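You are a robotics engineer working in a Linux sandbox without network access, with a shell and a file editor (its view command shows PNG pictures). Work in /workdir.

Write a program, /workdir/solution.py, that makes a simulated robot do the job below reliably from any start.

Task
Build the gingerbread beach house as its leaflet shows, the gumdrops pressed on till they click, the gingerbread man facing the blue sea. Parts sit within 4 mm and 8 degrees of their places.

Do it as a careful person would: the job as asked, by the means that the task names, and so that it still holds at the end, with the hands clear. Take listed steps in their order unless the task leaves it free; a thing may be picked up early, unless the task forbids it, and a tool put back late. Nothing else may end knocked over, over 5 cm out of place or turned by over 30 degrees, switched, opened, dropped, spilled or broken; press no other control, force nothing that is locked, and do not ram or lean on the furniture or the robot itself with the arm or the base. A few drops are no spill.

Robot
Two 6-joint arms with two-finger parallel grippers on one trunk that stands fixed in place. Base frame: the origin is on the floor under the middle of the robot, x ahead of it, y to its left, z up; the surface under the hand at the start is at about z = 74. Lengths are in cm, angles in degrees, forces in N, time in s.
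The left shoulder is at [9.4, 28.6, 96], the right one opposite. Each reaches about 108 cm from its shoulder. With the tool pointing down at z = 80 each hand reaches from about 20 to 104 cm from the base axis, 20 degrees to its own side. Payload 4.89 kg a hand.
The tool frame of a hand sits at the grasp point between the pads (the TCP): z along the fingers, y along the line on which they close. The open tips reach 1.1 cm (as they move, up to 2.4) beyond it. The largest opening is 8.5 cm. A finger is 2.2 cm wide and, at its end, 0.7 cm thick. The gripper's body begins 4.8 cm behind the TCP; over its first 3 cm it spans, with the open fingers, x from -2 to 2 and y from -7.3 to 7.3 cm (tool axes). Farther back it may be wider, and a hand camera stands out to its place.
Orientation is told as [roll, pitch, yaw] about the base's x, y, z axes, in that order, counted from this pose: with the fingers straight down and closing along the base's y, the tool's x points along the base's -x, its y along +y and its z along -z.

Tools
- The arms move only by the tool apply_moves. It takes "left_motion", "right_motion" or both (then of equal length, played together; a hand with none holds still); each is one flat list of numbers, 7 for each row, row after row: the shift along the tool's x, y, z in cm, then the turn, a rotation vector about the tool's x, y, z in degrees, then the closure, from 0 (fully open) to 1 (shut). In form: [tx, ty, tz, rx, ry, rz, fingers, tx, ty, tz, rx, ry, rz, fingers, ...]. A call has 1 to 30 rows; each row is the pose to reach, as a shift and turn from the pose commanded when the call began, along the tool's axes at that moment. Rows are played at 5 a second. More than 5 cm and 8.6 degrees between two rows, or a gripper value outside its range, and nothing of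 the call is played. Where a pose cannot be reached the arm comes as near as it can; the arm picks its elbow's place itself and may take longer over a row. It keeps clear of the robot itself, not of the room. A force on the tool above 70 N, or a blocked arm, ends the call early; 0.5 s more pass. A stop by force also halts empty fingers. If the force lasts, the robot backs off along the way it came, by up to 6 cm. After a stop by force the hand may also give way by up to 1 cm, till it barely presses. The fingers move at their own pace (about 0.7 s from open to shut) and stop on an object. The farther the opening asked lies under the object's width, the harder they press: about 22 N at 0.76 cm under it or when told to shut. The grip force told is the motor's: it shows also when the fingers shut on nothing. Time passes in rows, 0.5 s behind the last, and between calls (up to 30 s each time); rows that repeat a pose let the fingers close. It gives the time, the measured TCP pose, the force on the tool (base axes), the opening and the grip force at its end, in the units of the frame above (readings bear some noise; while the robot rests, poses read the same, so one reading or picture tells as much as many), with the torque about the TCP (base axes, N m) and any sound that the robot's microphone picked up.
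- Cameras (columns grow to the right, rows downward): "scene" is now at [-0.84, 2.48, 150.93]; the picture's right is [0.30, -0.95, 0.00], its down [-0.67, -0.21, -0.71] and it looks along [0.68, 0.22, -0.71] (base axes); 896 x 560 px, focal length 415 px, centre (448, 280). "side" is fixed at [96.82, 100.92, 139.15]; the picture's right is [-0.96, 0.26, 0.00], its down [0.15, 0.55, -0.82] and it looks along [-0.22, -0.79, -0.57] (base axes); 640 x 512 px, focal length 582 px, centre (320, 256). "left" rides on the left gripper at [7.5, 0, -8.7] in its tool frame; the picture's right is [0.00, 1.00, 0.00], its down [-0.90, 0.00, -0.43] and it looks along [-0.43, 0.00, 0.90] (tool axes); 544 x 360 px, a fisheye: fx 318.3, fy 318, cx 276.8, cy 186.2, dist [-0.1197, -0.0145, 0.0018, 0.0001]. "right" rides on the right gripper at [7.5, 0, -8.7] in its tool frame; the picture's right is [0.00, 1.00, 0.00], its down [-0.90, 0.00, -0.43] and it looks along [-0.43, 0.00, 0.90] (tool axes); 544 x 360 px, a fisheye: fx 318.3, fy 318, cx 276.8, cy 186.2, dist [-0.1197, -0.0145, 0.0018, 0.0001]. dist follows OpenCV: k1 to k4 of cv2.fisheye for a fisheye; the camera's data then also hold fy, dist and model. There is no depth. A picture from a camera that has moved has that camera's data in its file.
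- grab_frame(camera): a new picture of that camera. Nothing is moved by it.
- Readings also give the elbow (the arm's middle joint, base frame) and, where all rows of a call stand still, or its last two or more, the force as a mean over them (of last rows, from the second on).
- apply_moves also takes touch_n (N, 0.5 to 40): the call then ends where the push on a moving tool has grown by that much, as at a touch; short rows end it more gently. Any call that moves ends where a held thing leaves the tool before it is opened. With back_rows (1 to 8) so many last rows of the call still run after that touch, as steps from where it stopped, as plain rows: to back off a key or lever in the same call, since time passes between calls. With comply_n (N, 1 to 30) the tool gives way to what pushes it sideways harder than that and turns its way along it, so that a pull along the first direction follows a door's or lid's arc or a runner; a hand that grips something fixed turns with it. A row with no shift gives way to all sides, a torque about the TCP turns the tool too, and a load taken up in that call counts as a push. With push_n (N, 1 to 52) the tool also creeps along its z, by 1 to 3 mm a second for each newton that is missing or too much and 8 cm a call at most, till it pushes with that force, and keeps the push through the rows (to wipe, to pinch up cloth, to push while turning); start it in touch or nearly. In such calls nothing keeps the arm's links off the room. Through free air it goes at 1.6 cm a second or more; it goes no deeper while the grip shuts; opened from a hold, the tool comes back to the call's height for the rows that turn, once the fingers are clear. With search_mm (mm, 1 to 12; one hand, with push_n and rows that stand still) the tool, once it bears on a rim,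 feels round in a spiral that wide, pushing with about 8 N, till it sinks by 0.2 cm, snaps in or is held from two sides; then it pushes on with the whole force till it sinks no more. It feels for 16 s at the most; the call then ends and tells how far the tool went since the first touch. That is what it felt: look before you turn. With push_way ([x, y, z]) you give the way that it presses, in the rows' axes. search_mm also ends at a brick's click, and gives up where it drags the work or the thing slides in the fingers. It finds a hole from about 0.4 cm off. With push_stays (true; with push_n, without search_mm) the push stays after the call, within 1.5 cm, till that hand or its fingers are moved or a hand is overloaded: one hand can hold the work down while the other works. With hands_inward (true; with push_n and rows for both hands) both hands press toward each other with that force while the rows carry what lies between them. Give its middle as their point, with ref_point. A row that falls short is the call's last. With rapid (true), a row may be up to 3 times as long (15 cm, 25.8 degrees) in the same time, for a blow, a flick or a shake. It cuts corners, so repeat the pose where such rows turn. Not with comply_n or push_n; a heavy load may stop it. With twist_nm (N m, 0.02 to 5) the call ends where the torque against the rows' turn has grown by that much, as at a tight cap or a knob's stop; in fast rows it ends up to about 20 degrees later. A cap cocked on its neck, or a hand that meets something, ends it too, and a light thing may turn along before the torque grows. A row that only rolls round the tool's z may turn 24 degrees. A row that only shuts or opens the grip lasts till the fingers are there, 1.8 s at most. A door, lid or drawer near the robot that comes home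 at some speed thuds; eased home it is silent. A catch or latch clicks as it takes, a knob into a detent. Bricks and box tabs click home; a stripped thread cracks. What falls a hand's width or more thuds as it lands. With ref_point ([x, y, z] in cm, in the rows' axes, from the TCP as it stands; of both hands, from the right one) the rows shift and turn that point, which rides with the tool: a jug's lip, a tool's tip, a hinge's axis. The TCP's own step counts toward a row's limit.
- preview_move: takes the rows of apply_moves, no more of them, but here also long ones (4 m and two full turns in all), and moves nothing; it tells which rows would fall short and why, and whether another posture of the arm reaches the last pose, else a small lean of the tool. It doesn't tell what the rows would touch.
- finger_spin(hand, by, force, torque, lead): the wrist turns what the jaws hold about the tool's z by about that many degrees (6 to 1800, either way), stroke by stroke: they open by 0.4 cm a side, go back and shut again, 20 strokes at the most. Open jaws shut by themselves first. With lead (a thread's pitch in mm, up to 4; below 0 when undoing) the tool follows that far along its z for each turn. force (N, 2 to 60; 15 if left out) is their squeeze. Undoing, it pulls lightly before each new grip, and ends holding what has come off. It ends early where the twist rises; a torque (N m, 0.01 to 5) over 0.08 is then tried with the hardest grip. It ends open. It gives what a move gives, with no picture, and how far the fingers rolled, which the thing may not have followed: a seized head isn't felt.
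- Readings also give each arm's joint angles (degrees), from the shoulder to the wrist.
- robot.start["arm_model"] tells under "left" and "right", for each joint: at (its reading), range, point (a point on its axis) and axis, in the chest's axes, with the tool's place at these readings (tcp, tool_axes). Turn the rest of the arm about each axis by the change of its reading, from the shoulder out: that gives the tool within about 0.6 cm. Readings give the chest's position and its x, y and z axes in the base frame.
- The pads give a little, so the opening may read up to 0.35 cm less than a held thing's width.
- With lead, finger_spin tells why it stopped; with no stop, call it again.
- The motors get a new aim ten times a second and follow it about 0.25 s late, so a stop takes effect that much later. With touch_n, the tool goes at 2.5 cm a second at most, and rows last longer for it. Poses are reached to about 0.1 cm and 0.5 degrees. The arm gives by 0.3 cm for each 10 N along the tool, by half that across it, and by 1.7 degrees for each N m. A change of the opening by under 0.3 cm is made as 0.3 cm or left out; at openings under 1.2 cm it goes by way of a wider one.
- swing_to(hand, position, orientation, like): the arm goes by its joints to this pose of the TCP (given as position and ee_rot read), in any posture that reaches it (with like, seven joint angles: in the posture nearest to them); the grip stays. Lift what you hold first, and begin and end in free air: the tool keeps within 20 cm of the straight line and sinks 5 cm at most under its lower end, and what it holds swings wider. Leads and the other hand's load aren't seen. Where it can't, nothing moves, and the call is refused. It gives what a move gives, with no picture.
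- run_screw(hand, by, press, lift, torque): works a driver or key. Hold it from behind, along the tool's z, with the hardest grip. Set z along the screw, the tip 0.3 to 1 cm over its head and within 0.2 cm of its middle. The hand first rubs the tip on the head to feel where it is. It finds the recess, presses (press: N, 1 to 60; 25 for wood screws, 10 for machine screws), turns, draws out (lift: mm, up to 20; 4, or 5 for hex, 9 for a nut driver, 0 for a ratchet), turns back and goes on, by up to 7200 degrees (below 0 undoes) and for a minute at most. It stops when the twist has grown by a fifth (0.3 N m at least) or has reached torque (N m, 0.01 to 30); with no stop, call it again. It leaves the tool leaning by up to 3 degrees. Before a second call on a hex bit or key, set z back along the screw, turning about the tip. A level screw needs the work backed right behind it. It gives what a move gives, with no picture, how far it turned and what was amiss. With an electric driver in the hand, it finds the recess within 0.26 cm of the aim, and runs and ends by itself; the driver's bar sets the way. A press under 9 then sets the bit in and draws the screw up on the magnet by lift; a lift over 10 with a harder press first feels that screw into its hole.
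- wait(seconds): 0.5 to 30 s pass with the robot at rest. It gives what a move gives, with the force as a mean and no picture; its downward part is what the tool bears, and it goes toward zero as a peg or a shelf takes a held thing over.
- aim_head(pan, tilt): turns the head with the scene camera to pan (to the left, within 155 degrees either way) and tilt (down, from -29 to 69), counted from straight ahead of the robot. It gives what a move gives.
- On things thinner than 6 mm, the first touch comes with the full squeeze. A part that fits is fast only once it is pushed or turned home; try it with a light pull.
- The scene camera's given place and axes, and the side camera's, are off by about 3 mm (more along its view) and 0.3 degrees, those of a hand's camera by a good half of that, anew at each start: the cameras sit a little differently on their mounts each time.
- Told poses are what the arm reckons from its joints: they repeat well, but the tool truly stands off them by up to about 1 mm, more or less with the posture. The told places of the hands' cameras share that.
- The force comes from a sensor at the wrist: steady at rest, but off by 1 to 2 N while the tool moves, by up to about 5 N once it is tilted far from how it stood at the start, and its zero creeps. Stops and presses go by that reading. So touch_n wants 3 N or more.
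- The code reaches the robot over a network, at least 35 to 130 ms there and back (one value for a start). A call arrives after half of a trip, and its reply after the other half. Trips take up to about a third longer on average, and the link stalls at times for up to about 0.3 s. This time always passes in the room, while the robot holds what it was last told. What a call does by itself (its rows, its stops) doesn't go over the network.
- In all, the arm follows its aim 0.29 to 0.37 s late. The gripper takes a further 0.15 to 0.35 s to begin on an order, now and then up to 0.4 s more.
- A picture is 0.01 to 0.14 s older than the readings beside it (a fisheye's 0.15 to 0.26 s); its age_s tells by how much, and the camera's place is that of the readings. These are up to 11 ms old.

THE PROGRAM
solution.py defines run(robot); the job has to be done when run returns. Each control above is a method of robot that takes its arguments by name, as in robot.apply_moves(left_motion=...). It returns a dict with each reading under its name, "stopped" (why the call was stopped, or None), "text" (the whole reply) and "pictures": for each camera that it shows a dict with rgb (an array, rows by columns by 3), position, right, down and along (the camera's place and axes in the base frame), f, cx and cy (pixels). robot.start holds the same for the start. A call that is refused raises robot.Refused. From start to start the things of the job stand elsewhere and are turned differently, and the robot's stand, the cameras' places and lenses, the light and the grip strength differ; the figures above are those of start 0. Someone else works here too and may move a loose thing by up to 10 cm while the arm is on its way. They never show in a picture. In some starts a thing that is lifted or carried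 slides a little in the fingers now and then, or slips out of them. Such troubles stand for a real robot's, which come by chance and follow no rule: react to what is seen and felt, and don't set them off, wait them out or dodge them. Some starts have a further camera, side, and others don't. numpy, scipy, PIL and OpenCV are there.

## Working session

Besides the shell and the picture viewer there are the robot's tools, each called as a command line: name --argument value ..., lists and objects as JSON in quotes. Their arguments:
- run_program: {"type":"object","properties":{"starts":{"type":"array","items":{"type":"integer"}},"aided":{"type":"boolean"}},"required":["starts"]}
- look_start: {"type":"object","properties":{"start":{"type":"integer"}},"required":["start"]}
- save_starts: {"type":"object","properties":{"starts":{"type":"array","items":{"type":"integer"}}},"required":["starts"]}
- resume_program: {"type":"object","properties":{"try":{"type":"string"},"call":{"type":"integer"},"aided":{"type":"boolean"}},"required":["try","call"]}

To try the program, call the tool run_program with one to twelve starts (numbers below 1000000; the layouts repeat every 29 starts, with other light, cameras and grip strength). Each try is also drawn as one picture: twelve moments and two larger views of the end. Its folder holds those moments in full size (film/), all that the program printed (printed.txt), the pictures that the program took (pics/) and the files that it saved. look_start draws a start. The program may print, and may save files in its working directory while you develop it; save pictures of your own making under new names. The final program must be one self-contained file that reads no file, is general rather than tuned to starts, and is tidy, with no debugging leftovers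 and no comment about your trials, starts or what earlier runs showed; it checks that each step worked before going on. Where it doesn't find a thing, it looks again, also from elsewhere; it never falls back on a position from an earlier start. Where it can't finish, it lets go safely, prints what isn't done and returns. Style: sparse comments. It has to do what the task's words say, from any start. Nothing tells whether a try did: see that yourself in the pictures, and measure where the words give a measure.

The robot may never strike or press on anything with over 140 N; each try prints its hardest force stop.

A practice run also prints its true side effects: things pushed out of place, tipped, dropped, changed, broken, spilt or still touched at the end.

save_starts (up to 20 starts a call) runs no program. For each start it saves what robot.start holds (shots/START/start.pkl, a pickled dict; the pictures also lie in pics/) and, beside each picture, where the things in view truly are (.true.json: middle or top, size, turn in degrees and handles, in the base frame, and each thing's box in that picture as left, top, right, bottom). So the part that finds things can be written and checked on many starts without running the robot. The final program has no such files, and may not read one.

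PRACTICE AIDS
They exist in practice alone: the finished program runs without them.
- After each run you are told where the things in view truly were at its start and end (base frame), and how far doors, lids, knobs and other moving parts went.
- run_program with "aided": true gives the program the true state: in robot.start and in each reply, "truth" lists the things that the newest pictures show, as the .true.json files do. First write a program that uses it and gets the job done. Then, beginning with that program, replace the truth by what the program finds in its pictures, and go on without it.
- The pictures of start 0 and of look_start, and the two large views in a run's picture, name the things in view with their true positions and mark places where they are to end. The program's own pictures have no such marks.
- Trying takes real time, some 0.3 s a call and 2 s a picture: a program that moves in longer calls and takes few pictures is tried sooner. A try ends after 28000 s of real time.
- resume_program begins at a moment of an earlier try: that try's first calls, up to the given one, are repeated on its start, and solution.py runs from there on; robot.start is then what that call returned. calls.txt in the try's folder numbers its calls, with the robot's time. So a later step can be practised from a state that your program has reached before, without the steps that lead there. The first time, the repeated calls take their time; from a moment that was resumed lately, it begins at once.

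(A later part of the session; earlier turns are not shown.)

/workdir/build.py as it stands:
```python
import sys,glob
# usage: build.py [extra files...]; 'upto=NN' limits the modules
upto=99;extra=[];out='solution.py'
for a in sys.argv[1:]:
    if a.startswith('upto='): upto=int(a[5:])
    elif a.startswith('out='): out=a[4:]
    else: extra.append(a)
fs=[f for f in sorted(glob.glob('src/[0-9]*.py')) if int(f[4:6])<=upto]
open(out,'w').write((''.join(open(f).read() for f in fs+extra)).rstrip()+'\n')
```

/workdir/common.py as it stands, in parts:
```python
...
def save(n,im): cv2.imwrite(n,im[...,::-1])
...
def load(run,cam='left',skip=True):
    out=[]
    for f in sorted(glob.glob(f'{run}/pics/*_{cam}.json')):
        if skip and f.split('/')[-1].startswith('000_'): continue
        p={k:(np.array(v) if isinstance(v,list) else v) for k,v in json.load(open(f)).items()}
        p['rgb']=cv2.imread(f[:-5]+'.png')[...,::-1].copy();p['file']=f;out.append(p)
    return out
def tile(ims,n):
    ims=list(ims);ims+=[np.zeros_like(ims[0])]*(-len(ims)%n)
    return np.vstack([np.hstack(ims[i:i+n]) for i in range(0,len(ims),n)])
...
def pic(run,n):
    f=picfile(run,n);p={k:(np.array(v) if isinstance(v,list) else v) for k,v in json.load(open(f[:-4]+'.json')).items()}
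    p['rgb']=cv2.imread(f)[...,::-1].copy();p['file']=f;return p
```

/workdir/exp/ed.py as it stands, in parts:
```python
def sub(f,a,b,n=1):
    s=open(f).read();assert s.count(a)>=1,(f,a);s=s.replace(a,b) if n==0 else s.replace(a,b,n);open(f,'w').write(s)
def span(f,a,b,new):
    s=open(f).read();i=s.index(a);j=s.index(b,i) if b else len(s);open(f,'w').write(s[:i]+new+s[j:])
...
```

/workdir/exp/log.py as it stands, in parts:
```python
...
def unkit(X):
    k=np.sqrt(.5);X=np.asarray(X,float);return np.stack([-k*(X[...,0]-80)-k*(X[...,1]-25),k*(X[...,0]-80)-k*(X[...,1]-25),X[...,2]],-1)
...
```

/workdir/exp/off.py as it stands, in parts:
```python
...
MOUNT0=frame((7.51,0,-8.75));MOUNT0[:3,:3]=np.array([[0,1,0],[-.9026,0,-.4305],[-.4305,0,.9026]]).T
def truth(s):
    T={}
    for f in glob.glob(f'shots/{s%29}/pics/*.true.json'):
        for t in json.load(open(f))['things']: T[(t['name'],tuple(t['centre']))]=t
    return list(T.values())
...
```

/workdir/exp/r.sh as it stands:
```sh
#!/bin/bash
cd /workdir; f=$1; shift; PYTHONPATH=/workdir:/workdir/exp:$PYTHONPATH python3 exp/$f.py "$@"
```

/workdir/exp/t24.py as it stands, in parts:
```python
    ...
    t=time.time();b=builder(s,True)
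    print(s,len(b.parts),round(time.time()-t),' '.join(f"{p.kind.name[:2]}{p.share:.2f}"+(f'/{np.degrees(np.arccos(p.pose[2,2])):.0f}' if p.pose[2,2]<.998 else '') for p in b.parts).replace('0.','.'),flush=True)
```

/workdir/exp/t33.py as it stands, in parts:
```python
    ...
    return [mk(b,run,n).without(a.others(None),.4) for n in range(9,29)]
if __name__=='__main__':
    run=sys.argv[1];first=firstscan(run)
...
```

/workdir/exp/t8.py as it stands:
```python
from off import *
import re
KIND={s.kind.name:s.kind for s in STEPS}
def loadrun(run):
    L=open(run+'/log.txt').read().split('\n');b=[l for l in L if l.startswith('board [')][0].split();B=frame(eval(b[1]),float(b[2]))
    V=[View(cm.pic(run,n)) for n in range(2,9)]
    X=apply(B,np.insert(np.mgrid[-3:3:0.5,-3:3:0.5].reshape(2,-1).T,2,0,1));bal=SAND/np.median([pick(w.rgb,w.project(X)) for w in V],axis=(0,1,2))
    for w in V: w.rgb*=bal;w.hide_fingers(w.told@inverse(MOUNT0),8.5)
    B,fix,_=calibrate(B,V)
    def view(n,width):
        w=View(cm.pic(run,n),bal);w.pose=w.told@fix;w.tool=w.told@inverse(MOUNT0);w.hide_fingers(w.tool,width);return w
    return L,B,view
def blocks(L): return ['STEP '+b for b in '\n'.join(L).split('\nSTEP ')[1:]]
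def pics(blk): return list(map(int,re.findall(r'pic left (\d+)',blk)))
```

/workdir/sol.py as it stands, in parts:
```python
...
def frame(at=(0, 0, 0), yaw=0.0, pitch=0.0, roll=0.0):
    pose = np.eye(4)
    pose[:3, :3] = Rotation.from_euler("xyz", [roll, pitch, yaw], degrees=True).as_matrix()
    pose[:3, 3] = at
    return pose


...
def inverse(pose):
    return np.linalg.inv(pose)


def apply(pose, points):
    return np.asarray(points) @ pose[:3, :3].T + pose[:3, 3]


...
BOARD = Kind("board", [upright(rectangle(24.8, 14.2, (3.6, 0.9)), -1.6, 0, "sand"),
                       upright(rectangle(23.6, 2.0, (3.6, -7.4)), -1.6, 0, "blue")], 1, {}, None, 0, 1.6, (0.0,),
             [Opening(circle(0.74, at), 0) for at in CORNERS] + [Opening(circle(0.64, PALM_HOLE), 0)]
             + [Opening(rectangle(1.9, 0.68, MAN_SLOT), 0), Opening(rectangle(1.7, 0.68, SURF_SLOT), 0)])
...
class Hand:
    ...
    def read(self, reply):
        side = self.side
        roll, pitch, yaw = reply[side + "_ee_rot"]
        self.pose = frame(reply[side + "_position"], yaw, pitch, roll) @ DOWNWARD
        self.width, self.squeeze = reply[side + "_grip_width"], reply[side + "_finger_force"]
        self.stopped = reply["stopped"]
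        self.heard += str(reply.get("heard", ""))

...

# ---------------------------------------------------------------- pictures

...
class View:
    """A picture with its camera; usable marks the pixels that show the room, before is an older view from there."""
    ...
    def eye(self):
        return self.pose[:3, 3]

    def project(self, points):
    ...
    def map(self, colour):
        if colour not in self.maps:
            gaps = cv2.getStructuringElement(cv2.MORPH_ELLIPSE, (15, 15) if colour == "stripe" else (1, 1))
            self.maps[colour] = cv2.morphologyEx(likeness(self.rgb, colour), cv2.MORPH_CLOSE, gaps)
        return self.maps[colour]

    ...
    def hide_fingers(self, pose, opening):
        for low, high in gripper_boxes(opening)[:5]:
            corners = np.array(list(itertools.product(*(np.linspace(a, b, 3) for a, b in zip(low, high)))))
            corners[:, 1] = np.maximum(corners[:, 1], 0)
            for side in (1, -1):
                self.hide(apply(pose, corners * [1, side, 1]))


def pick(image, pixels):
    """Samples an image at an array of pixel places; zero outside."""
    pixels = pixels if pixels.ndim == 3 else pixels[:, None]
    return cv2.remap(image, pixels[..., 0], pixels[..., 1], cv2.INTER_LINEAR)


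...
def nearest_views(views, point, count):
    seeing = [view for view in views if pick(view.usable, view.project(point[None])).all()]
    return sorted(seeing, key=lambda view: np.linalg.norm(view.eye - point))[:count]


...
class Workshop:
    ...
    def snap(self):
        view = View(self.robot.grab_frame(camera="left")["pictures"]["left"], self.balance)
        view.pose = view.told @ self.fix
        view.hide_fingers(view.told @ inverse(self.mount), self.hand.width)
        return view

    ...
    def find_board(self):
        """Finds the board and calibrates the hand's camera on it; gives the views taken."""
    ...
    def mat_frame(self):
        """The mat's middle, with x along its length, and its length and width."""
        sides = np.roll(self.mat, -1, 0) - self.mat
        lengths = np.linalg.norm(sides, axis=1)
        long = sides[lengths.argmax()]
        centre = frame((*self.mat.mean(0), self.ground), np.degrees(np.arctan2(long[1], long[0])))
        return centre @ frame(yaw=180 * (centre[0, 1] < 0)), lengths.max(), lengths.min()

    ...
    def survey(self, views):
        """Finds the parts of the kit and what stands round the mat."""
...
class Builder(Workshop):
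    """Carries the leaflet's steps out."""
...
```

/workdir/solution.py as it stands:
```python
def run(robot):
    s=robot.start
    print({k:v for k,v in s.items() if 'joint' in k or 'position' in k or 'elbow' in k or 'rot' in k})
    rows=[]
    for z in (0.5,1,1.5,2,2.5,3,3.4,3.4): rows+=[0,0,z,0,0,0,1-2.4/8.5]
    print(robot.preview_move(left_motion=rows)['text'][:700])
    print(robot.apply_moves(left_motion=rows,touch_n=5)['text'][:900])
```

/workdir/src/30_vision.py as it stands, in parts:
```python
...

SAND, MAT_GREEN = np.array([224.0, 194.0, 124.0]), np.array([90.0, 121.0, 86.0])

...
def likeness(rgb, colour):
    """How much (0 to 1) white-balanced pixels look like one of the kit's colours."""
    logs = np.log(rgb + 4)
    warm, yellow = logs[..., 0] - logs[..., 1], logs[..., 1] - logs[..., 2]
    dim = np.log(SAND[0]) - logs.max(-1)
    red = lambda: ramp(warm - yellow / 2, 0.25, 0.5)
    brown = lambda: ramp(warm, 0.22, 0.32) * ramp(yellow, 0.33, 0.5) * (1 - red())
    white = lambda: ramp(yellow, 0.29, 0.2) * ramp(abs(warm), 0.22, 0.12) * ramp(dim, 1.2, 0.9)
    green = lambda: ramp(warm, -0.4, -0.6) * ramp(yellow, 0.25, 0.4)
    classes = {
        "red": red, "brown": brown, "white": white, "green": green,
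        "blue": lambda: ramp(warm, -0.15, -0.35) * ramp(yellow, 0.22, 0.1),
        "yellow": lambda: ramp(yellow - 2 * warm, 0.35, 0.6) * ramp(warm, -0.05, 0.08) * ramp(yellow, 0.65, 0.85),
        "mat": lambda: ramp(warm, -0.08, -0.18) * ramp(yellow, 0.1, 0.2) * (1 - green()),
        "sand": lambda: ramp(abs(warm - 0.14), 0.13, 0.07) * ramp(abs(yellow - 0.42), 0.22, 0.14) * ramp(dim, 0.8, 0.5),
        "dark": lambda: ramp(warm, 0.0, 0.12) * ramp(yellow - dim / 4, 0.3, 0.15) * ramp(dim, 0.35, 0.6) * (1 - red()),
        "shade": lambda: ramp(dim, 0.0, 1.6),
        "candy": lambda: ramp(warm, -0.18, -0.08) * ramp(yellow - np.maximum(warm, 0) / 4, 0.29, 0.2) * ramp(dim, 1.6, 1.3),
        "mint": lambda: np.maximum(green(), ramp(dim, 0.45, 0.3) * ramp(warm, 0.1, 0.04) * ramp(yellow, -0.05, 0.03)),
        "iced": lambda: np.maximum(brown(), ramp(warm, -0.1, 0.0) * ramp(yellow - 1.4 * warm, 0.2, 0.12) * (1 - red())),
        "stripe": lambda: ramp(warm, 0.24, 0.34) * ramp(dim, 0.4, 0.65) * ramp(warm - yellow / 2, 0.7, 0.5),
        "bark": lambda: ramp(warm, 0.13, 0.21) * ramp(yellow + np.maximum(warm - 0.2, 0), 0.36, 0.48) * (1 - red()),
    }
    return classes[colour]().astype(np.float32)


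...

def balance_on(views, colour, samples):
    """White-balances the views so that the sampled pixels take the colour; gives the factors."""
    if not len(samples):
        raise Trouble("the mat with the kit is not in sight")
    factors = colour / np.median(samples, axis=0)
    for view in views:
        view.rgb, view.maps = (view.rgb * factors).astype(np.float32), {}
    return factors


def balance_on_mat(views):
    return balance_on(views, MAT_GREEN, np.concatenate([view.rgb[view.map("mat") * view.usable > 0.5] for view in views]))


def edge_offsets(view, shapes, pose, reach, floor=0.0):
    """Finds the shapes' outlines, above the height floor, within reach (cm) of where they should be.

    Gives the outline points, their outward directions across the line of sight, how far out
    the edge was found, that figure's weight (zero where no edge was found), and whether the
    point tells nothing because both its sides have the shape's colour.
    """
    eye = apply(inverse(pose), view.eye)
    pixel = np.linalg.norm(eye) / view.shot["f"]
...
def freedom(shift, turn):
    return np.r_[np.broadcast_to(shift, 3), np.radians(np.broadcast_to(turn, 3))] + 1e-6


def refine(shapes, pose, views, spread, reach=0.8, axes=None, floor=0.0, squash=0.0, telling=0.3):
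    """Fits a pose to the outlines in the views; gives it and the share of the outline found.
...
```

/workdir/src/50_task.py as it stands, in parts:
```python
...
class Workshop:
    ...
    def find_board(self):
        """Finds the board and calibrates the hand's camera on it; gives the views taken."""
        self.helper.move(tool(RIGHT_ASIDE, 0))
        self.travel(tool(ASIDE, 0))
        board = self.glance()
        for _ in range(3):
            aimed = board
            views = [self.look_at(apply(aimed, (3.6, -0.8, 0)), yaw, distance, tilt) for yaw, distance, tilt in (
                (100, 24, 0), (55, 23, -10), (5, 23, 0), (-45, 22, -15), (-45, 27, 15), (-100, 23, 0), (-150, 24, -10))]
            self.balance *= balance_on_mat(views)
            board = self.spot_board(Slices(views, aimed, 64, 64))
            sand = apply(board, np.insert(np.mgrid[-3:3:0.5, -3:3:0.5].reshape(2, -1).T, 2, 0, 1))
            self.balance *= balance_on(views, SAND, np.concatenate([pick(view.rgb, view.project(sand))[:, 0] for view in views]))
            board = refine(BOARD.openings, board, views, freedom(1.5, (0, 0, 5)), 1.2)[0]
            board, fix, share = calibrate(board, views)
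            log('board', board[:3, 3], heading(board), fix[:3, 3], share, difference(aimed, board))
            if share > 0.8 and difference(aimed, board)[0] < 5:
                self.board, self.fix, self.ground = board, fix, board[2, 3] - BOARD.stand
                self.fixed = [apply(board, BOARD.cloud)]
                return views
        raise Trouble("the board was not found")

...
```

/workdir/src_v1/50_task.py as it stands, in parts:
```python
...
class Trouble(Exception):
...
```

```bash
cd /workdir && grep -E "^board|^found|^sightings|SCAN|SEARCH|refound|STEP|TROUBLE|SETBACK" runs/023_start204/log.txt | cut -c1-200 | head -50; cat exp/off.py
```

```text
board [90.52,22.3,76.56] -134.88 [-0.06,0.24,-0.04] 1.0 [1.58,5.12]
sightings deck [(0.0, 0.06, 0), (0.0, 0.02, 0), (0.0, 0.02, 0), (0.0, 0.04, 0)]
sightings roof [(0.0, 0.16, 0), (0.0, 0.16, 0), (0.0, 0.18, 0), (0.0, 0.14, 0)]
sightings palm top []
sightings gable [(0.01, 0.41, 0), (0.0, 0.1, 0), (0.01, 0.41, 0), (0.0, 0.07, 0), (0.0, 0.08, 0)]
sightings wall [(0.0, 0.15, 0), (0.0, 0.11, 0), (0.01, 0.44, 0), (0.0, 0.03, 0), (0.01, 0.41, 0)]
sightings surfboard [(0.06, 0.71, 0)]
found surfboard 0.71 [18.78,-5.83,74.97] -134.22 0.0
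sightings palm trunk [(0.0, 0.19, 0), (0.0, 0.22, 0), (0.0, 0.24, 0), (0.0, 0.21, 0)]
sightings gingerbread man [(0.2, 0.81, 0), (0.0, 0.0, 0), (0.0, 0.0, 0), (0.0, 0.19, 0)]
found gingerbread man 0.81 [27.49,-5.82,76.13] -134.69 0.0
sightings stilt [(0.2, 0.75, 0), (0.13, 0.69, 0), (0.11, 0.72, 0)]
found stilt 0.75 [15.79,-12.64,74.94] -134.8 0.0
found stilt 0.69 [20.57,-12.62,74.9] -135.02 0.0
found stilt 0.72 [25.38,-12.6,74.9] -134.99 0.0
sightings ridge [(0.0, 0.16, 0), (0.0, 0.07, 0), (0.0, 0.17, 0), (0.0, 0.39, 0)]
sightings red gumdrop []
sightings green gumdrop [(0.02, 0.47, 86), (0.01, 0.45, 94)]
STEP stilt 0.46 [25.38,-12.6,74.9] [-14.99,-14.0,0.0] [0.12,-14.02,0.01] 0.0
board again 0.99 [-0.01,-0.02,0.0]
STEP stilt 1.8 [20.57,-12.62,74.9] [-15.02,-14.0,0.0] [120.13,-14.0,-0.02] 0.0
SETBACK the stilt left the fingers
sightings stilt [(0.19, 0.77, 90), (0.13, 0.77, 90), (0.0, 0.36, 13), (0.0, 0.31, 90), (0.0, 0.26, 92), (0.0, 0.14, 0), (0.0, 0.16, 0), (0.0, 0.36, 20), (0.0, 0.12, 0), (0.0, 0.08, 90), (0.0, 0.06, 90
sightings stilt [(0.19, 0.79, 90), (0.01, 0.37, 23), (0.15, 0.8, 91), (0.15, 0.8, 91)]
refound stilt 0.79 [17.07,-10.85,75.68] 70.82 90.0
STEP stilt 1.81 [15.79,-12.64,74.94] [0.2,-14.0,0.0] [120.13,-14.0,-0.02] 0.0
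board again 0.8 [0.01,-0.01,0.0]
STEP rearrange stilt [17.07,-10.85,75.68] [15.56,-8.73,75.66] [-19.18,-20.0,0.0] [60.0,-20.0,0.0] 3.65
SETBACK the stilt left the fingers
sightings stilt [(0.23, 0.8, 90), (0.19, 0.83, 90), (0.0, 0.16, 0), (0.01, 0.43, 36), (0.0, 0.13, 0), (0.03, 0.53, 102), (0.0, 0.24, 90), (0.0, 0.07, 0), (0.0, 0.28, 23)]
sightings stilt [(0.06, 0.57, 90), (0.07, 0.58, 90), (0.22, 0.8, 90), (0.22, 0.8, 90), (0.21, 0.8, 90), (0.01, 0.34, 57), (0.0, 0.18, 100), (0.0, 0.32, 40), (0.14, 0.79, 90), (0.0, 0.27, 120), (0.04, 
refound stilt 0.8 [16.93,-11.23,75.68] 159.54 90.28
TROUBLE the stilt cannot be gripped where it lies
import sys,pickle,glob,json,time;sys.path.insert(0,'/workdir')
import common as cm
from common import kit,unkit,load,tile,save
from sol import *
np.set_printoptions(suppress=True,linewidth=200)
MOUNT0=frame((7.51,0,-8.75));MOUNT0[:3,:3]=np.array([[0,1,0],[-.9026,0,-.4305],[-.4305,0,.9026]]).T
def truth(s):
    T={}
    for f in glob.glob(f'shots/{s%29}/pics/*.true.json'):
        for t in json.load(open(f))['things']: T[(t['name'],tuple(t['centre']))]=t
    return list(T.values())
def views(run,B,opening=8.5):
    P=load(run);V=[View(p) for p in P]
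    X=apply(B,np.array([[x,y,0] for x in np.linspace(-3,3,7) for y in np.linspace(-3,3,7)]))
    ref=np.median(np.concatenate([pick(v.rgb,v.project(X))[:,0] for v in V[-7:]]),0)
    V=[View(p,SAND/ref) for p in P]
    for v in V: v.hide_fingers(v.told@inverse(MOUNT0),opening)
    return V
def draw(v,items,half=None,scale=3,reach=.2):
    im=np.clip(v.rgb,0,255).astype(np.uint8);im[v.usable==0]=im[v.usable==0]//2+30
    im=cv2.resize(im,None,fx=scale,fy=scale,interpolation=cv2.INTER_CUBIC)
    for shapes,T in items:
        X,m,s,w,bl=edge_offsets(v,shapes,T,reach)
        if not len(X): continue
        for a,b,k,z in zip(v.project(X),v.project(X+m*s[:,None]),w,bl):
            cv2.circle(im,tuple(np.round((a+.5)*scale-.5).astype(int).tolist()),1,(255,0,255) if k>0 else (255,255,255) if z else (0,0,255),-1)
            if k>0: cv2.circle(im,tuple(np.round((b+.5)*scale-.5).astype(int).tolist()),1,(0,255,255),-1)
    if half:
        c=(v.project(items[0][1][:3,3]+[0,0,half[1]])+.5)*scale;im=cv2.getRectSubPix(im,(half[0]*2,half[0]*2),tuple(c.tolist()))
    return im
```

```bash
cd /workdir && python3 build.py out=sol.py && cat > exp/t40.py <<'E'
from t8 import *
import sol as S
S.log=lambda *a:None
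out=[]
for run in sys.argv[1:]:
    L,B,view=loadrun(run)
    row=[]
    for n in (10,13):
        v=view(n,8.5)
        raw=v.shot['rgb']
        print(run,n,np.round(np.median(v.rgb[raw>0].reshape(-1)),1), np.round((v.rgb/np.maximum(raw,1))[100,100],2), raw.reshape(-1,3).max(0), (raw>=254).mean((0,1)).round(3))
        row+= [raw,np.clip(v.rgb,0,255).astype(np.uint8)]
    out.append(np.hstack(row))
cv2.imwrite('o.png',np.vstack(out)[...,::-1])
E
exp/r.sh t40 runs/023_start204 runs/023_start205
```

```text
runs/023_start204 10 103.3 [0.88 0.78 0.75] [255 255 255] [0.082 0.005 0.   ]
runs/023_start204 13 120.8 [0.88 0.78 0.75] [255 255 255] [0.215 0.074 0.001]
runs/023_start205 10 95.4 [1.1  1.04 0.99] [255 255 255] [0.    0.001 0.   ]
runs/023_start205 13 119.3 [1.1  1.04 0.99] [255 255 255] [0. 0. 0.]
```

View /workdir/o.png

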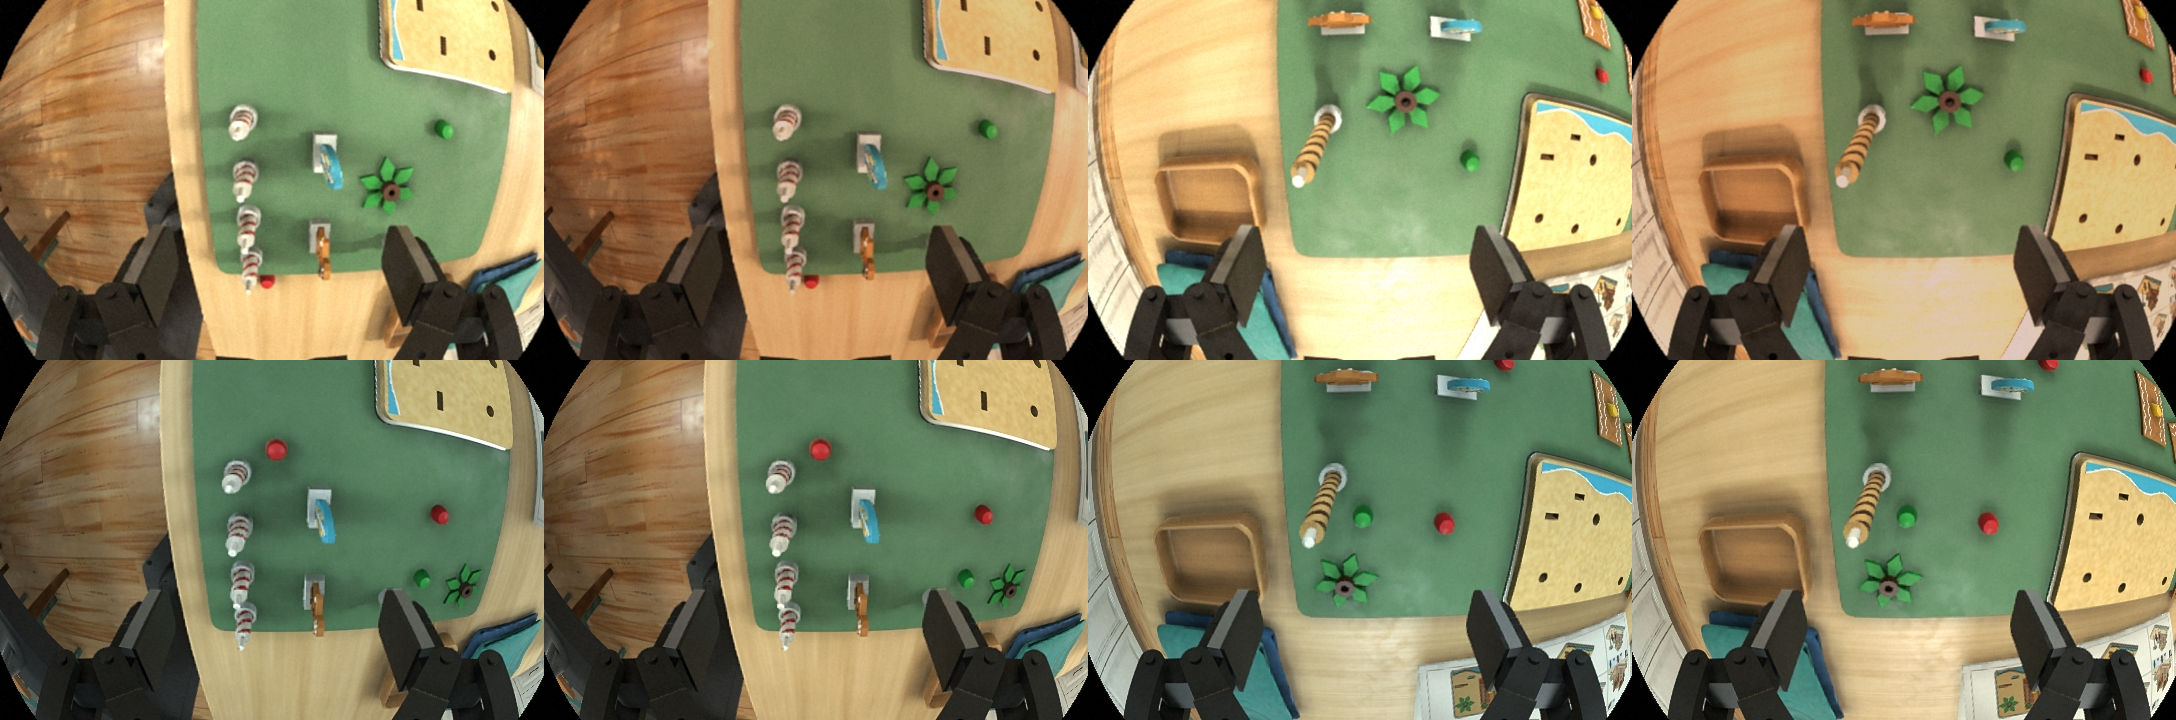

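```bash
cd /workdir && cat > exp/t41.py <<'E'
from t8 import *
import sol as S
seen={}
for run in sorted(glob.glob('runs/*_start*')):
    try:
        L=open(run+'/log.txt').read().split('\n');b=[l for l in L if l.startswith('board [')][0].split();B=frame(eval(b[1]),float(b[2]))
    except Exception: continue
    s=int(run.split('start')[1])
    if s in seen or len(glob.glob(run+'/pics/*left.png'))<27: continue
    V=[View(cm.pic(run,n)) for n in range(2,9)]
    for w in V: w.hide_fingers(w.told@inverse(MOUNT0),8.5)
    X=apply(B,np.insert(np.mgrid[-3:3:0.5,-3:3:0.5].reshape(2,-1).T,2,0,1))
    sand=np.concatenate([pick(w.rgb,w.project(X))[:,0] for w in V])
    mat=np.concatenate([v.rgb[v.map('mat')*v.usable>.5] for v in V])
    seen[s]=(run,np.median(sand,0),np.median(mat,0),len(mat))
    sm,mm=seen[s][1:3]
    print(s,sm.round(),mm.round(),(sm/mm).round(2),len(mat)//1000,(sand[:,0]>253).mean().round(2))
pickle.dump(seen,open('exp/colours.pkl','wb'))
E
exp/r.sh t41 | sort -t'[' -k2 -n | cut -c1-100
```

```text
150 [ 74. 107.  86.] [ 72. 103.  83.] [1.03 1.04 1.04] 409 0.0
145 [164. 142.  85.] [67. 91. 60.] [2.45 1.56 1.42] 306 0.0
152 [166. 143.  87.] [66. 90. 60.] [2.51 1.59 1.45] 296 0.0
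148 [178. 155.  99.] [69. 95. 69.] [2.59 1.63 1.44] 284 0.0
155 [180. 164. 113.] [ 71. 103.  79.] [2.54 1.59 1.43] 328 0.0
198 [183. 161. 103.] [ 72. 100.  72.] [2.55 1.61 1.44] 304 0.0
203 [189. 161. 101.] [ 75. 101.  71.] [2.52 1.6  1.43] 303 0.0
151 [191. 167. 108.] [ 76. 104.  75.] [2.52 1.61 1.44] 334 0.0
183 [191. 164. 106.] [ 73. 100.  72.] [2.62 1.64 1.47] 285 0.0
194 [191. 171. 111.] [ 75. 106.  76.] [2.54 1.61 1.46] 325 0.0
182 [196. 170. 111.] [ 79. 108.  77.] [2.48 1.58 1.44] 311 0.0
210 [197. 170. 113.] [ 78. 106.  77.] [2.52 1.61 1.47] 293 0.0
202 [199. 168. 104.] [ 79. 105.  72.] [2.51 1.6  1.44] 307 0.0
149 [200. 182. 115.] [ 78. 112.  78.] [2.57 1.63 1.47] 331 0.0
201 [201. 178. 120.] [ 72. 102.  76.] [2.8  1.75 1.58] 291 0.0
188 [202. 181. 114.] [ 82. 115.  81.] [2.46 1.57 1.4 ] 320 0.0
187 [203. 172. 104.] [ 80. 107.  72.] [2.54 1.61 1.45] 311 0.0
209 [203. 186. 119.] [ 83. 120.  86.] [2.45 1.55 1.39] 347 0.0
190 [204. 185. 126.] [ 80. 116.  87.] [2.55 1.6  1.45] 300 0.0
193 [204. 186. 120.] [ 86. 119.  82.] [2.37 1.56 1.47] 315 0.0
205 [204. 187. 125.] [ 78. 114.  86.] [2.61 1.64 1.45] 306 0.0
199 [205. 187. 128.] [ 80. 117.  88.] [2.56 1.6  1.46] 299 0.0
206 [205. 174. 110.] [ 87. 115.  82.] [2.36 1.52 1.35] 306 0.0
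175 [206. 184. 117.] [ 79. 113.  80.] [2.61 1.63 1.47] 324 0.0
157 [207. 174. 108.] [ 85. 112.  77.] [2.44 1.55 1.4 ] 339 0.0
195 [207. 180. 112.] [ 82. 112.  78.] [2.53 1.6  1.44] 322 0.0
196 [209. 174. 108.] [ 84. 108.  75.] [2.49 1.61 1.44] 310 0.0
192 [211. 179. 110.] [ 86. 115.  78.] [2.45 1.56 1.41] 325 0.0
207 [216. 183. 113.] [ 91. 120.  82.] [2.38 1.52 1.38] 328 0.0
147 [217. 186. 119.] [ 87. 116.  82.] [2.5  1.6  1.45] 295 0.0
211 [218. 195. 133.] [ 91. 124.  91.] [2.39 1.58 1.46] 317 0.0
200 [219. 184. 116.] [ 88. 116.  81.] [2.49 1.59 1.43] 300 0.0
153 [223. 198. 126.] [ 90. 125.  88.] [2.48 1.59 1.43] 317 0.0
191 [223. 194. 121.] [ 87. 118.  81.] [2.56 1.64 1.49] 303 0.0
208 [225. 207. 136.] [ 98. 136.  95.] [2.3  1.52 1.44] 303 0.0
212 [226. 195. 126.] [ 94. 123.  83.] [2.4  1.59 1.51] 306 0.0
156 [229. 208. 139.] [ 93. 132.  95.] [2.47 1.58 1.46] 322 0.0
146 [230. 202. 133.] [ 94. 128.  94.] [2.45 1.58 1.42] 301 0.0
186 [233. 215. 147.] [ 96. 137. 101.] [2.43 1.57 1.45] 326 0.0
197 [234. 205. 129.] [100. 131.  88.] [2.34 1.56 1.46] 310 0.0
189 [242. 210. 138.] [106. 135.  95.] [2.28 1.55 1.45] 326 0.2
204 [255. 248. 165.] [126. 161. 111.] [2.02 1.54 1.49] 312 0.85
```

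```bash
cd /workdir && cp -r src src_v6 && python3 build.py out=sol_old.py && PYTHONPATH=exp python3 - <<'E'
from ed import *
sub(V,'''SAND, MAT_GREEN = np.array([224.0, 194.0, 124.0]), np.array([90.0, 121.0, 86.0])''','''MAT_GREEN, BRIGHT = np.array([90.0, 121.0, 86.0]), 224.0''')
sub(V,'''    dim = np.log(SAND[0]) - logs.max(-1)
''','''    dim = np.log(BRIGHT) - logs.max(-1)
    # In strong light the red channel is the first to clip.
    warm = np.where((dim < 0.4) & (warm > -0.1), np.maximum(warm, np.minimum(yellow / 3, 0.13)), warm)
''')
span(V,'def balance_on(views, colour, samples):','def edge_offsets(','''def balance_on_mat(views):
    """White-balances the views on the green mat; gives the factors."""
    samples = np.concatenate([view.rgb[view.map("mat") * view.usable > 0.5] for view in views])
    if not len(samples):
        raise Trouble("the mat with the kit is not in sight")
    factors = MAT_GREEN / np.median(samples, axis=0)
    for view in views:
        view.rgb, view.maps = (view.rgb * factors).astype(np.float32), {}
    return factors


''')
span(T,'            sand = apply(board, np.insert(np.mgrid','            board = refine(BOARD.openings, board, views, freedom(1.5','')
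E
cat exp/ed.py; sed -n '/def balance_on_mat/,/def edge_offsets/p' src/30_vision.py; sed -n '/def find_board/,/def mat_frame/p' src/50_task.py; sed -n 1,40p common.py
```

```text
def sub(f,a,b,n=1):
    s=open(f).read();assert s.count(a)>=1,(f,a);s=s.replace(a,b) if n==0 else s.replace(a,b,n);open(f,'w').write(s)
def span(f,a,b,new):
    s=open(f).read();i=s.index(a);j=s.index(b,i) if b else len(s);open(f,'w').write(s[:i]+new+s[j:])
G,M,MO,V,P,T,B=['src/'+n+'.py' for n in '00_geom 10_models 20_motion 30_vision 40_plan 50_task 60_build'.split()]
def balance_on_mat(views):
    """White-balances the views on the green mat; gives the factors."""
    samples = np.concatenate([view.rgb[view.map("mat") * view.usable > 0.5] for view in views])
    if not len(samples):
        raise Trouble("the mat with the kit is not in sight")
    factors = MAT_GREEN / np.median(samples, axis=0)
    for view in views:
        view.rgb, view.maps = (view.rgb * factors).astype(np.float32), {}
    return factors


def edge_offsets(view, shapes, pose, reach, floor=0.0):
    def find_board(self):
        """Finds the board and calibrates the hand's camera on it; gives the views taken."""
        self.helper.move(tool(RIGHT_ASIDE, 0))
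        self.travel(tool(ASIDE, 0))
        board = self.glance()
        for _ in range(3):
            aimed = board
            views = [self.look_at(apply(aimed, (3.6, -0.8, 0)), yaw, distance, tilt) for yaw, distance, tilt in (
                (100, 24, 0), (55, 23, -10), (5, 23, 0), (-45, 22, -15), (-45, 27, 15), (-100, 23, 0), (-150, 24, -10))]
            self.balance *= balance_on_mat(views)
            board = self.spot_board(Slices(views, aimed, 64, 64))
            board = refine(BOARD.openings, board, views, freedom(1.5, (0, 0, 5)), 1.2)[0]
            board, fix, share = calibrate(board, views)
            log('board', board[:3, 3], heading(board), fix[:3, 3], share, difference(aimed, board))
            if share > 0.8 and difference(aimed, board)[0] < 5:
                self.board, self.fix, self.ground = board, fix, board[2, 3] - BOARD.stand
                self.fixed = [apply(board, BOARD.cloud)]
                return views
        raise Trouble("the board was not found")

    def mat_frame(self):
import numpy as np, cv2, pickle, json, glob
def project(p,X):
    X=np.asarray(X,float)-np.asarray(p['position'])
    x=X@np.asarray(p['right']);y=X@np.asarray(p['down']);z=X@np.asarray(p['along'])
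    if p.get('model')=='fisheye':
        r=np.hypot(x,y);t=np.arctan2(r,z);k=p['dist'];t2=t*t
        s=t*(1+t2*(k[0]+t2*(k[1]+t2*(k[2]+t2*k[3]))))/np.maximum(r,1e-9)
        return np.stack([p['f']*x*s+p['cx'],p['fy']*y*s+p['cy']],-1)
    return np.stack([p['f']*x/z+p['cx'],p['f']*y/z+p['cy']],-1)
def ortho(p,c,yaw,w,h,z,res):
    a=np.radians(yaw);u=np.array([np.cos(a),np.sin(a),0]);v=np.array([-np.sin(a),np.cos(a),0])
    i,j=np.meshgrid(np.arange(int(w*res)),np.arange(int(h*res)))
    X=np.array([c[0],c[1],z])+((i+.5)/res-w/2)[...,None]*u+(h/2-(j+.5)/res)[...,None]*v
    m=project(p,X).astype(np.float32)
    return cv2.remap(p['rgb'],m[...,0],m[...,1],cv2.INTER_CUBIC)
def start(s): return pickle.load(open(f'shots/{s}/start.pkl','rb'))
def save(n,im): cv2.imwrite(n,im[...,::-1])
from scipy.spatial.transform import Rotation as Rot
R0=np.diag([-1.,1,-1])
def rot(v): return Rot.from_rotvec(np.asarray(v,float),degrees=True).as_matrix()
def rotvec(R): return Rot.from_matrix(R).as_rotvec(degrees=True)
def rz(a): return rot([0,0,a])
def tool(yaw,tilt=0): return rz(yaw)@rot([0,-tilt,0])@R0
def kit(u,v,z):
    k=np.sqrt(.5);return np.array([80-k*u+k*v,25-k*u-k*v,z])
def unkit(X):
    k=np.sqrt(.5);X=np.asarray(X,float);return np.stack([-k*(X[...,0]-80)-k*(X[...,1]-25),k*(X[...,0]-80)-k*(X[...,1]-25),X[...,2]],-1)
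def camR(p):
    M=np.stack([p['right'],p['down'],p['along']],1);U,_,V=np.linalg.svd(M);return U@V
def plane(p,o,a,b,w,h,res):
    i,j=np.meshgrid(np.arange(int(w*res)),np.arange(int(h*res)))
    X=np.asarray(o,float)+((i+.5)/res-w/2)[...,None]*np.asarray(a)+(h/2-(j+.5)/res)[...,None]*np.asarray(b)
    m=project(p,X).astype(np.float32)
    return cv2.remap(np.ascontiguousarray(p['rgb']),m[...,0],m[...,1],cv2.INTER_CUBIC)
def grid(im,w,h,res,step=1.0):
    im=im.copy();o=im.copy()
    for x in np.arange(-np.floor(w/2/step)*step,w/2,step):
        c=int(round((x+w/2)*res));cv2.line(o,(c,0),(c,im.shape[0]),(0,255,255),1);cv2.putText(im,f'{x:g}',(c+2,12),0,.4,(255,0,255),1)
    for y in np.arange(-np.floor(h/2/step)*step,h/2,step):
        c=int(round((h/2-y)*res));cv2.line(o,(0,c),(im.shape[1],c),(0,255,255),1);cv2.putText(im,f'{y:g}',(2,c-2),0,.4,(255,0,255),1)
```

```bash
cd /workdir && python3 build.py out=sol.py && sed -n '/^def pic/,/^def /p' common.py && cat > exp/t42.py <<'E'
# replay of find_board + survey from the recorded pictures: t42 MODULE RUNS...
import sys,importlib,pickle,time,glob;sys.path.insert(0,'/workdir')
import numpy as np, common as cm
S=importlib.import_module(sys.argv[1]);S.unkit=cm.unkit
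import os
def lg(*a):
    if os.environ.get('V'): print(*[np.round(x,2) if isinstance(x,(np.ndarray,float)) else x for x in a])
S.log=lg
MOUNT0=S.frame((7.51,0,-8.75));MOUNT0[:3,:3]=np.array([[0,1,0],[-.9026,0,-.4305],[-.4305,0,.9026]]).T
class Done(Exception): pass
def replay(run):
    b=S.Builder.__new__(S.Builder);n=[0]
    class R:
        def grab_frame(s,camera): n[0]+=1;return {'pictures':{camera:cm.pic(run,n[0],camera)}}
    class H:
        width=8.5
        def move(s,*a,**k): pass
    b.robot=R();b.hand=b.helper=H();b.mount=MOUNT0;b.fix=np.eye(4);b.balance=1.0;b.ground=74.9
    b.board=b.mat=b.table=b.held=b.passed=None;b.snags=[];b.parts=[];b.fixed=[np.zeros((1,3))];b.clutter=np.zeros((0,3));b.stale=False
    b.travel=lambda *a:None;b.look_from=lambda *a:b.snap()
    b.survey(b.find_board());return b
if __name__=='__main__':
  res={}
  for run in sys.argv[2:]:
    t=time.time()
    try: b=replay(run)
    except Exception as e: print(run,'EXC',repr(e));continue
    print(run[5:],len(b.parts),round(time.time()-t),len(b.clutter),np.round(b.mat_frame()[1:]).astype(int).tolist(),' '.join(f"{p.kind.name[:2]}{p.share:.2f}"+(f'/{np.degrees(np.arccos(p.pose[2,2])):.0f}' if p.pose[2,2]<.998 else '') for p in b.parts).replace('0.','.'),flush=True)
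    pickle.dump([(p.kind.name,p.pose,p.share) for p in b.parts],open(f'exp/sv_{sys.argv[1]}_{run[5:]}.pkl','wb'))
E
ls runs/023_start204/pics | head -5
```

```text
def picfile(run,n):
    f=[x for x in sorted(glob.glob(f'{run}/pics/*.png'),key=lambda x:int(x.split('/')[-1].split('_')[0])) if not x.split('/')[-1].startswith('000_')]
    return f[n-1]
def pic(run,n):
000_left.json
000_left.png
000_right.json
000_right.png
000_scene.json
```

```bash
cd /workdir && sed -i 's/cm.pic(run,n\[0\],camera)/cm.pic(run,n[0])/' exp/t42.py && export OMP_NUM_THREADS=1 OPENBLAS_NUM_THREADS=1 && (exp/r.sh t42 sol runs/023_start204 runs/023_start208 & exp/r.sh t42 sol_old runs/023_start204 runs/023_start208 > a.txt; wait; cat a.txt)
```

```text
023_start204 19 54 4362 [70, 34] de.65 ro.70 ro.68 pa.65 ga.80 ga.79 wa.87 wa.73 su.74 gi.79 st.81 st.78 st.78 st.73 ri.67 re.91 re.79 gr.83 gr.81
023_start208 20 60 3791 [70, 34] de.70 ro.66 ro.64 pa.62 ga.82 ga.78 wa.86 wa.86 su.74 pa.74 gi.80 st.87 st.88 st.86 st.84 ri.71 re.93 re.87/92 gr.87 gr.80
023_start204 5 40 2206 [13, 10] su.71 gi.84 st.74 st.69 st.72
023_start208 20 56 3565 [70, 34] de.70 ro.66 ro.65 pa.61 ga.83 ga.78 wa.87 wa.88 su.74 pa.75 gi.80 st.86 st.87 st.85 st.83 ri.72 re.93 re.87/92 gr.87 gr.80
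```

```bash
cd /workdir && export OMP_NUM_THREADS=1 && cat > exp/t43.py <<'E'
import sys;sys.argv=['x','sol']+sys.argv[1:]
from t42 import *
import cv2
for run in sys.argv[2:]:
    V=[S.View(cm.pic(run,n)) for n in range(2,29)]
    bal=S.balance_on_mat(V[:7]);v=S.View(cm.pic(run,13),bal)
    im=np.clip(v.rgb,0,255).astype(np.uint8)
    row=[im]+[np.repeat((v.map(c)*255).astype(np.uint8)[...,None],3,2) for c in ('bark','sand','stripe')]
    globals().setdefault('out',[]).append(np.hstack([r[:,100:400] for r in row]))
    L=np.log(v.rgb+4);box=(slice(115,175),slice(205,245))
    w,y=(L[...,0]-L[...,1])[box],(L[...,1]-L[...,2])[box];m=(y>.4)&(v.rgb[box][...,1]>110)&(w>0)
    print(run,bal,np.percentile(w[m],[10,50,90]).round(2),np.percentile(y[m],[10,50,90]).round(2),np.median(v.rgb[box][m],0))
cv2.imwrite('o.png',np.vstack(out)[...,::-1])
E
exp/r.sh t43 runs/023_start204 runs/023_start205 runs/023_start208;  V=1 exp/r.sh t42 sol runs/023_start204 | grep -E "trunk"
```

```text
runs/023_start204 [0.71428571 0.7515528  0.78181818] [0.15 0.17 0.19] [0.41 0.44 0.48] [162.85715 136.78261  86.     ]
runs/023_start205 [1.15384615 1.06140351 1.        ] [0.18 0.22 0.24] [0.43 0.47 0.52] [191.53847 154.9649   95.     ]
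runs/023_start208 [0.91836735 0.8962963  0.91489362] [0.16 0.19 0.21] [0.42 0.46 0.5 ] [163.46939  135.34074   85.085106]
sightings palm trunk [(0.01, 0.41, 0), (0.0, 0.33, 0), (0.0, 0.31, 0), (0.0, 0.32, 0)]
```

View /workdir/o.png

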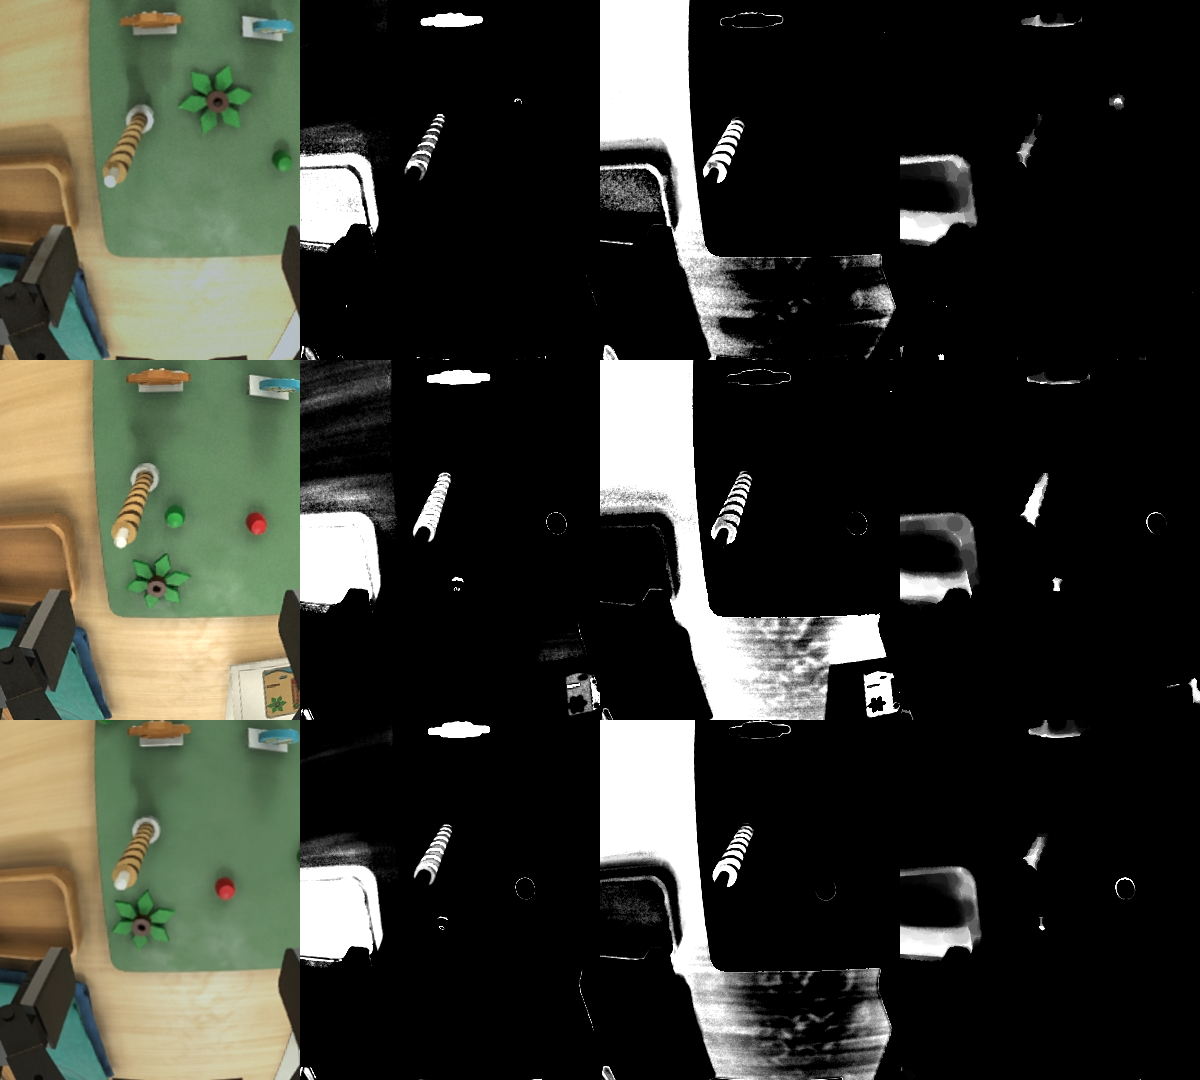

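```bash
cd /workdir && cp src_v6/30_vision.py src_v6/50_task.py src/ && PYTHONPATH=exp python3 - <<'E'
from ed import *
sub(V,'''    dim = np.log(SAND[0]) - logs.max(-1)
''','''    dim = np.log(SAND[0]) - logs.max(-1)
    # In strong light the red channel is the first to clip.
    warm = np.where((dim < 0.3) & (warm > -0.08), np.maximum(warm, np.minimum(yellow / 3, 0.12)), warm)
''')
span(V,'def balance_on(views, colour, samples):','def edge_offsets(','''def rebalance(views, factors):
    for view in views:
        view.rgb, view.maps = (view.rgb * factors).astype(np.float32), {}
    return factors


def balance_on_mat(views):
    """White-balances the views on the green mat; gives the factors."""
    samples = np.concatenate([view.rgb[view.map("mat") * view.usable > 0.5] for view in views])
    if not len(samples):
        raise Trouble("the mat with the kit is not in sight")
    return rebalance(views, MAT_GREEN / np.median(samples, axis=0))


def balance_on_sand(views, board):
    """Trims the white balance on the board's sand, only a little since it may be overexposed."""
    sand = apply(board, np.insert(np.mgrid[-3:3:0.5, -3:3:0.5].reshape(2, -1).T, 2, 0, 1))
    seen = np.median([pick(view.rgb, view.project(sand)) for view in views], axis=(0, 1, 2))
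    return rebalance(views, np.clip(SAND / (seen + 1e-3), 0.9, 1.09))


''')
span(T,'            sand = apply(board, np.insert(np.mgrid','            board = refine(BOARD.openings, board, views, freedom(1.5','            self.balance *= balance_on_sand(views, board)\n')
E
python3 build.py out=sol.py; export OMP_NUM_THREADS=1 OPENBLAS_NUM_THREADS=1; (exp/r.sh t42 sol runs/023_start204 runs/023_start208 & exp/r.sh t42 sol $(ls -d runs/*_start189 | tail -1) $(ls -d runs/*_start145 | tail -1) > a.txt; wait; cat a.txt)
```

```text
023_start204 20 59 3928 [70, 34] de.65 ro.69 ro.70 pa.64 ga.81 ga.81 wa.89 wa.76 su.73 pa.75 gi.79 st.77 st.74 st.72 st.69 ri.69 re.90 re.79 gr.82 gr.81
023_start208 20 57 3565 [70, 34] de.69 ro.66 ro.64 pa.62 ga.83 ga.78 wa.87 wa.88 su.74 pa.75 gi.80 st.86 st.87 st.85 st.83 ri.72 re.93 re.87/92 gr.87 gr.80
020_start189 20 57 3460 [70, 34] de.70 ro.77 ro.77 pa.62 ga.83 ga.80 wa.88 wa.87 su.74 pa.76 gi.81 st.83 st.82 st.82 st.80 ri.74 re.91 re.89 gr.87 gr.84
012_start145 20 52 3530 [70, 34] de.66 ro.68 ro.62 pa.66 ga.79 ga.80 wa.89 wa.82 su.77 pa.73 gi.80 st.86 st.83 st.84 st.81 ri.68 re.93 re.85/37 gr.89 gr.85
```

```bash
cd /workdir && cat > exp/t44.py <<'E'
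from off import *
for s in range(29):
    T=truth(s)
    x=[(t['name'],unkit(t['centre']).round(1).tolist(),t['tilt']) for t in T if t.get('tilt',0)>2]
    if x: print(s,x)
E
exp/r.sh t44
```

```text
12 [('gingerbread roof', [-11.5, -17.2, 75.8], 16)]
```

```bash
cd /workdir && export OMP_NUM_THREADS=1 OPENBLAS_NUM_THREADS=1; python3 - <<'E' > runs_sv.txt
import pickle
s=pickle.load(open('exp/colours.pkl','rb'))
print(' '.join(v[0] for k,v in sorted(s.items()) if k not in (204,208,189,145)))
E
R=($(cat runs_sv.txt)); echo ${#R[@]}; (exp/r.sh t42 sol ${R[@]:0:19} > a.txt 2>&1 & exp/r.sh t42 sol ${R[@]:19} > b.txt 2>&1 &) ; sleep 1
```

```text
38
```

```bash
cd /workdir && grep -E "red gumdrop" runs/023_start208/log.txt | cut -c1-200; grep -E "red gumdrop" runs/012_start145/log.txt | cut -c1-200; cat exp/t26.py; python3 - <<'E'
import pickle,numpy as np,sys
sys.path.insert(0,'/workdir')
import common as cm
for f in ('023_start208','012_start145'):
    for n,p,s in pickle.load(open(f'exp/sv_sol_{f}.pkl','rb')):
        if 'red' in n: print(f,n,cm.unkit(p[:3,3]).round(2),p[:3,2].round(2),round(s,2))
E
```

```text
sightings red gumdrop [(0.57, 0.93, 0), (0.38, 0.87, 92)]
found red gumdrop 0.93 [21.98,7.73,74.86] -135.25 0.0
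found red gumdrop 0.87 [-19.88,-17.61,74.74] -142.94 92.4
STEP red gumdrop 0.05 [21.98,7.73,74.86] [-30.25,0.0,0.0] [-0.25,0.0,0.0] 0.0
STEP red gumdrop 7.23 [-19.88,-17.61,74.74] [-52.79,-31.4,0.0] [86.19,61.0,0.0] 0.0
sightings red gumdrop [(0.54, 0.84), (0.58, 0.93)]
found red gumdrop 0.93 [15.72,14.57,74.96] -134.67 0.0
found red gumdrop 0.84 [11.2,-17.25,74.53] -138.17 37.47
from t8 import *
run=sys.argv[1];X=kit(*eval(sys.argv[2]));half=int(sys.argv[3]);ims=[]
L,B,view=loadrun(run)
for n in eval(sys.argv[4]):
    v=view(n,8.5);im=np.clip(v.rgb,0,255).astype(np.uint8);c=v.project(X)
    im=cv2.resize(cv2.getRectSubPix(im,(2*half,2*half),tuple(c.tolist())),(250,250),interpolation=cv2.INTER_CUBIC);cv2.putText(im,str(n),(4,16),0,.6,(255,255,0),2);ims.append(im)
save('o.png',tile(ims,6))
023_start208 red gumdrop [21.98  7.73 74.86] [0. 0. 1.] 0.93
023_start208 red gumdrop [-19.88 -17.61  74.74] [-0.6   0.8  -0.04] 0.87
012_start145 red gumdrop [15.72 14.57 74.96] [0. 0. 1.] 0.93
012_start145 red gumdrop [ 11.2  -17.25  74.53] [-0.33  0.51  0.79] 0.85
```

```bash
cd /workdir && export OMP_NUM_THREADS=1; cat > exp/t45.py <<'E'
from t8 import *
ims=[]
for run,X in (('runs/023_start208',(-19.88,-17.61,74.8)),('runs/012_start145',(11.2,-17.25,75))):
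    X=kit(*X);L,B,view=loadrun(run);V=[view(n,8.5) for n in range(2,29)]
    for v in nearest_views(V,X,6):
        im=np.clip(v.rgb,0,255).astype(np.uint8);c=v.project(X)
        ims.append(cv2.resize(cv2.getRectSubPix(im,(60,60),tuple(c.tolist())),(240,240),interpolation=cv2.INTER_CUBIC))
save('o.png',tile(ims,6))
for s in (5,0): print([(t['name'],unkit(t['centre']).round(1).tolist(),t.get('tilt'),t['size']) for t in truth(s) if 'red' in t['name']])
E
exp/r.sh t45; grep END runs/023_start208/log.txt | grep gum
```

```text
[]
[]
```

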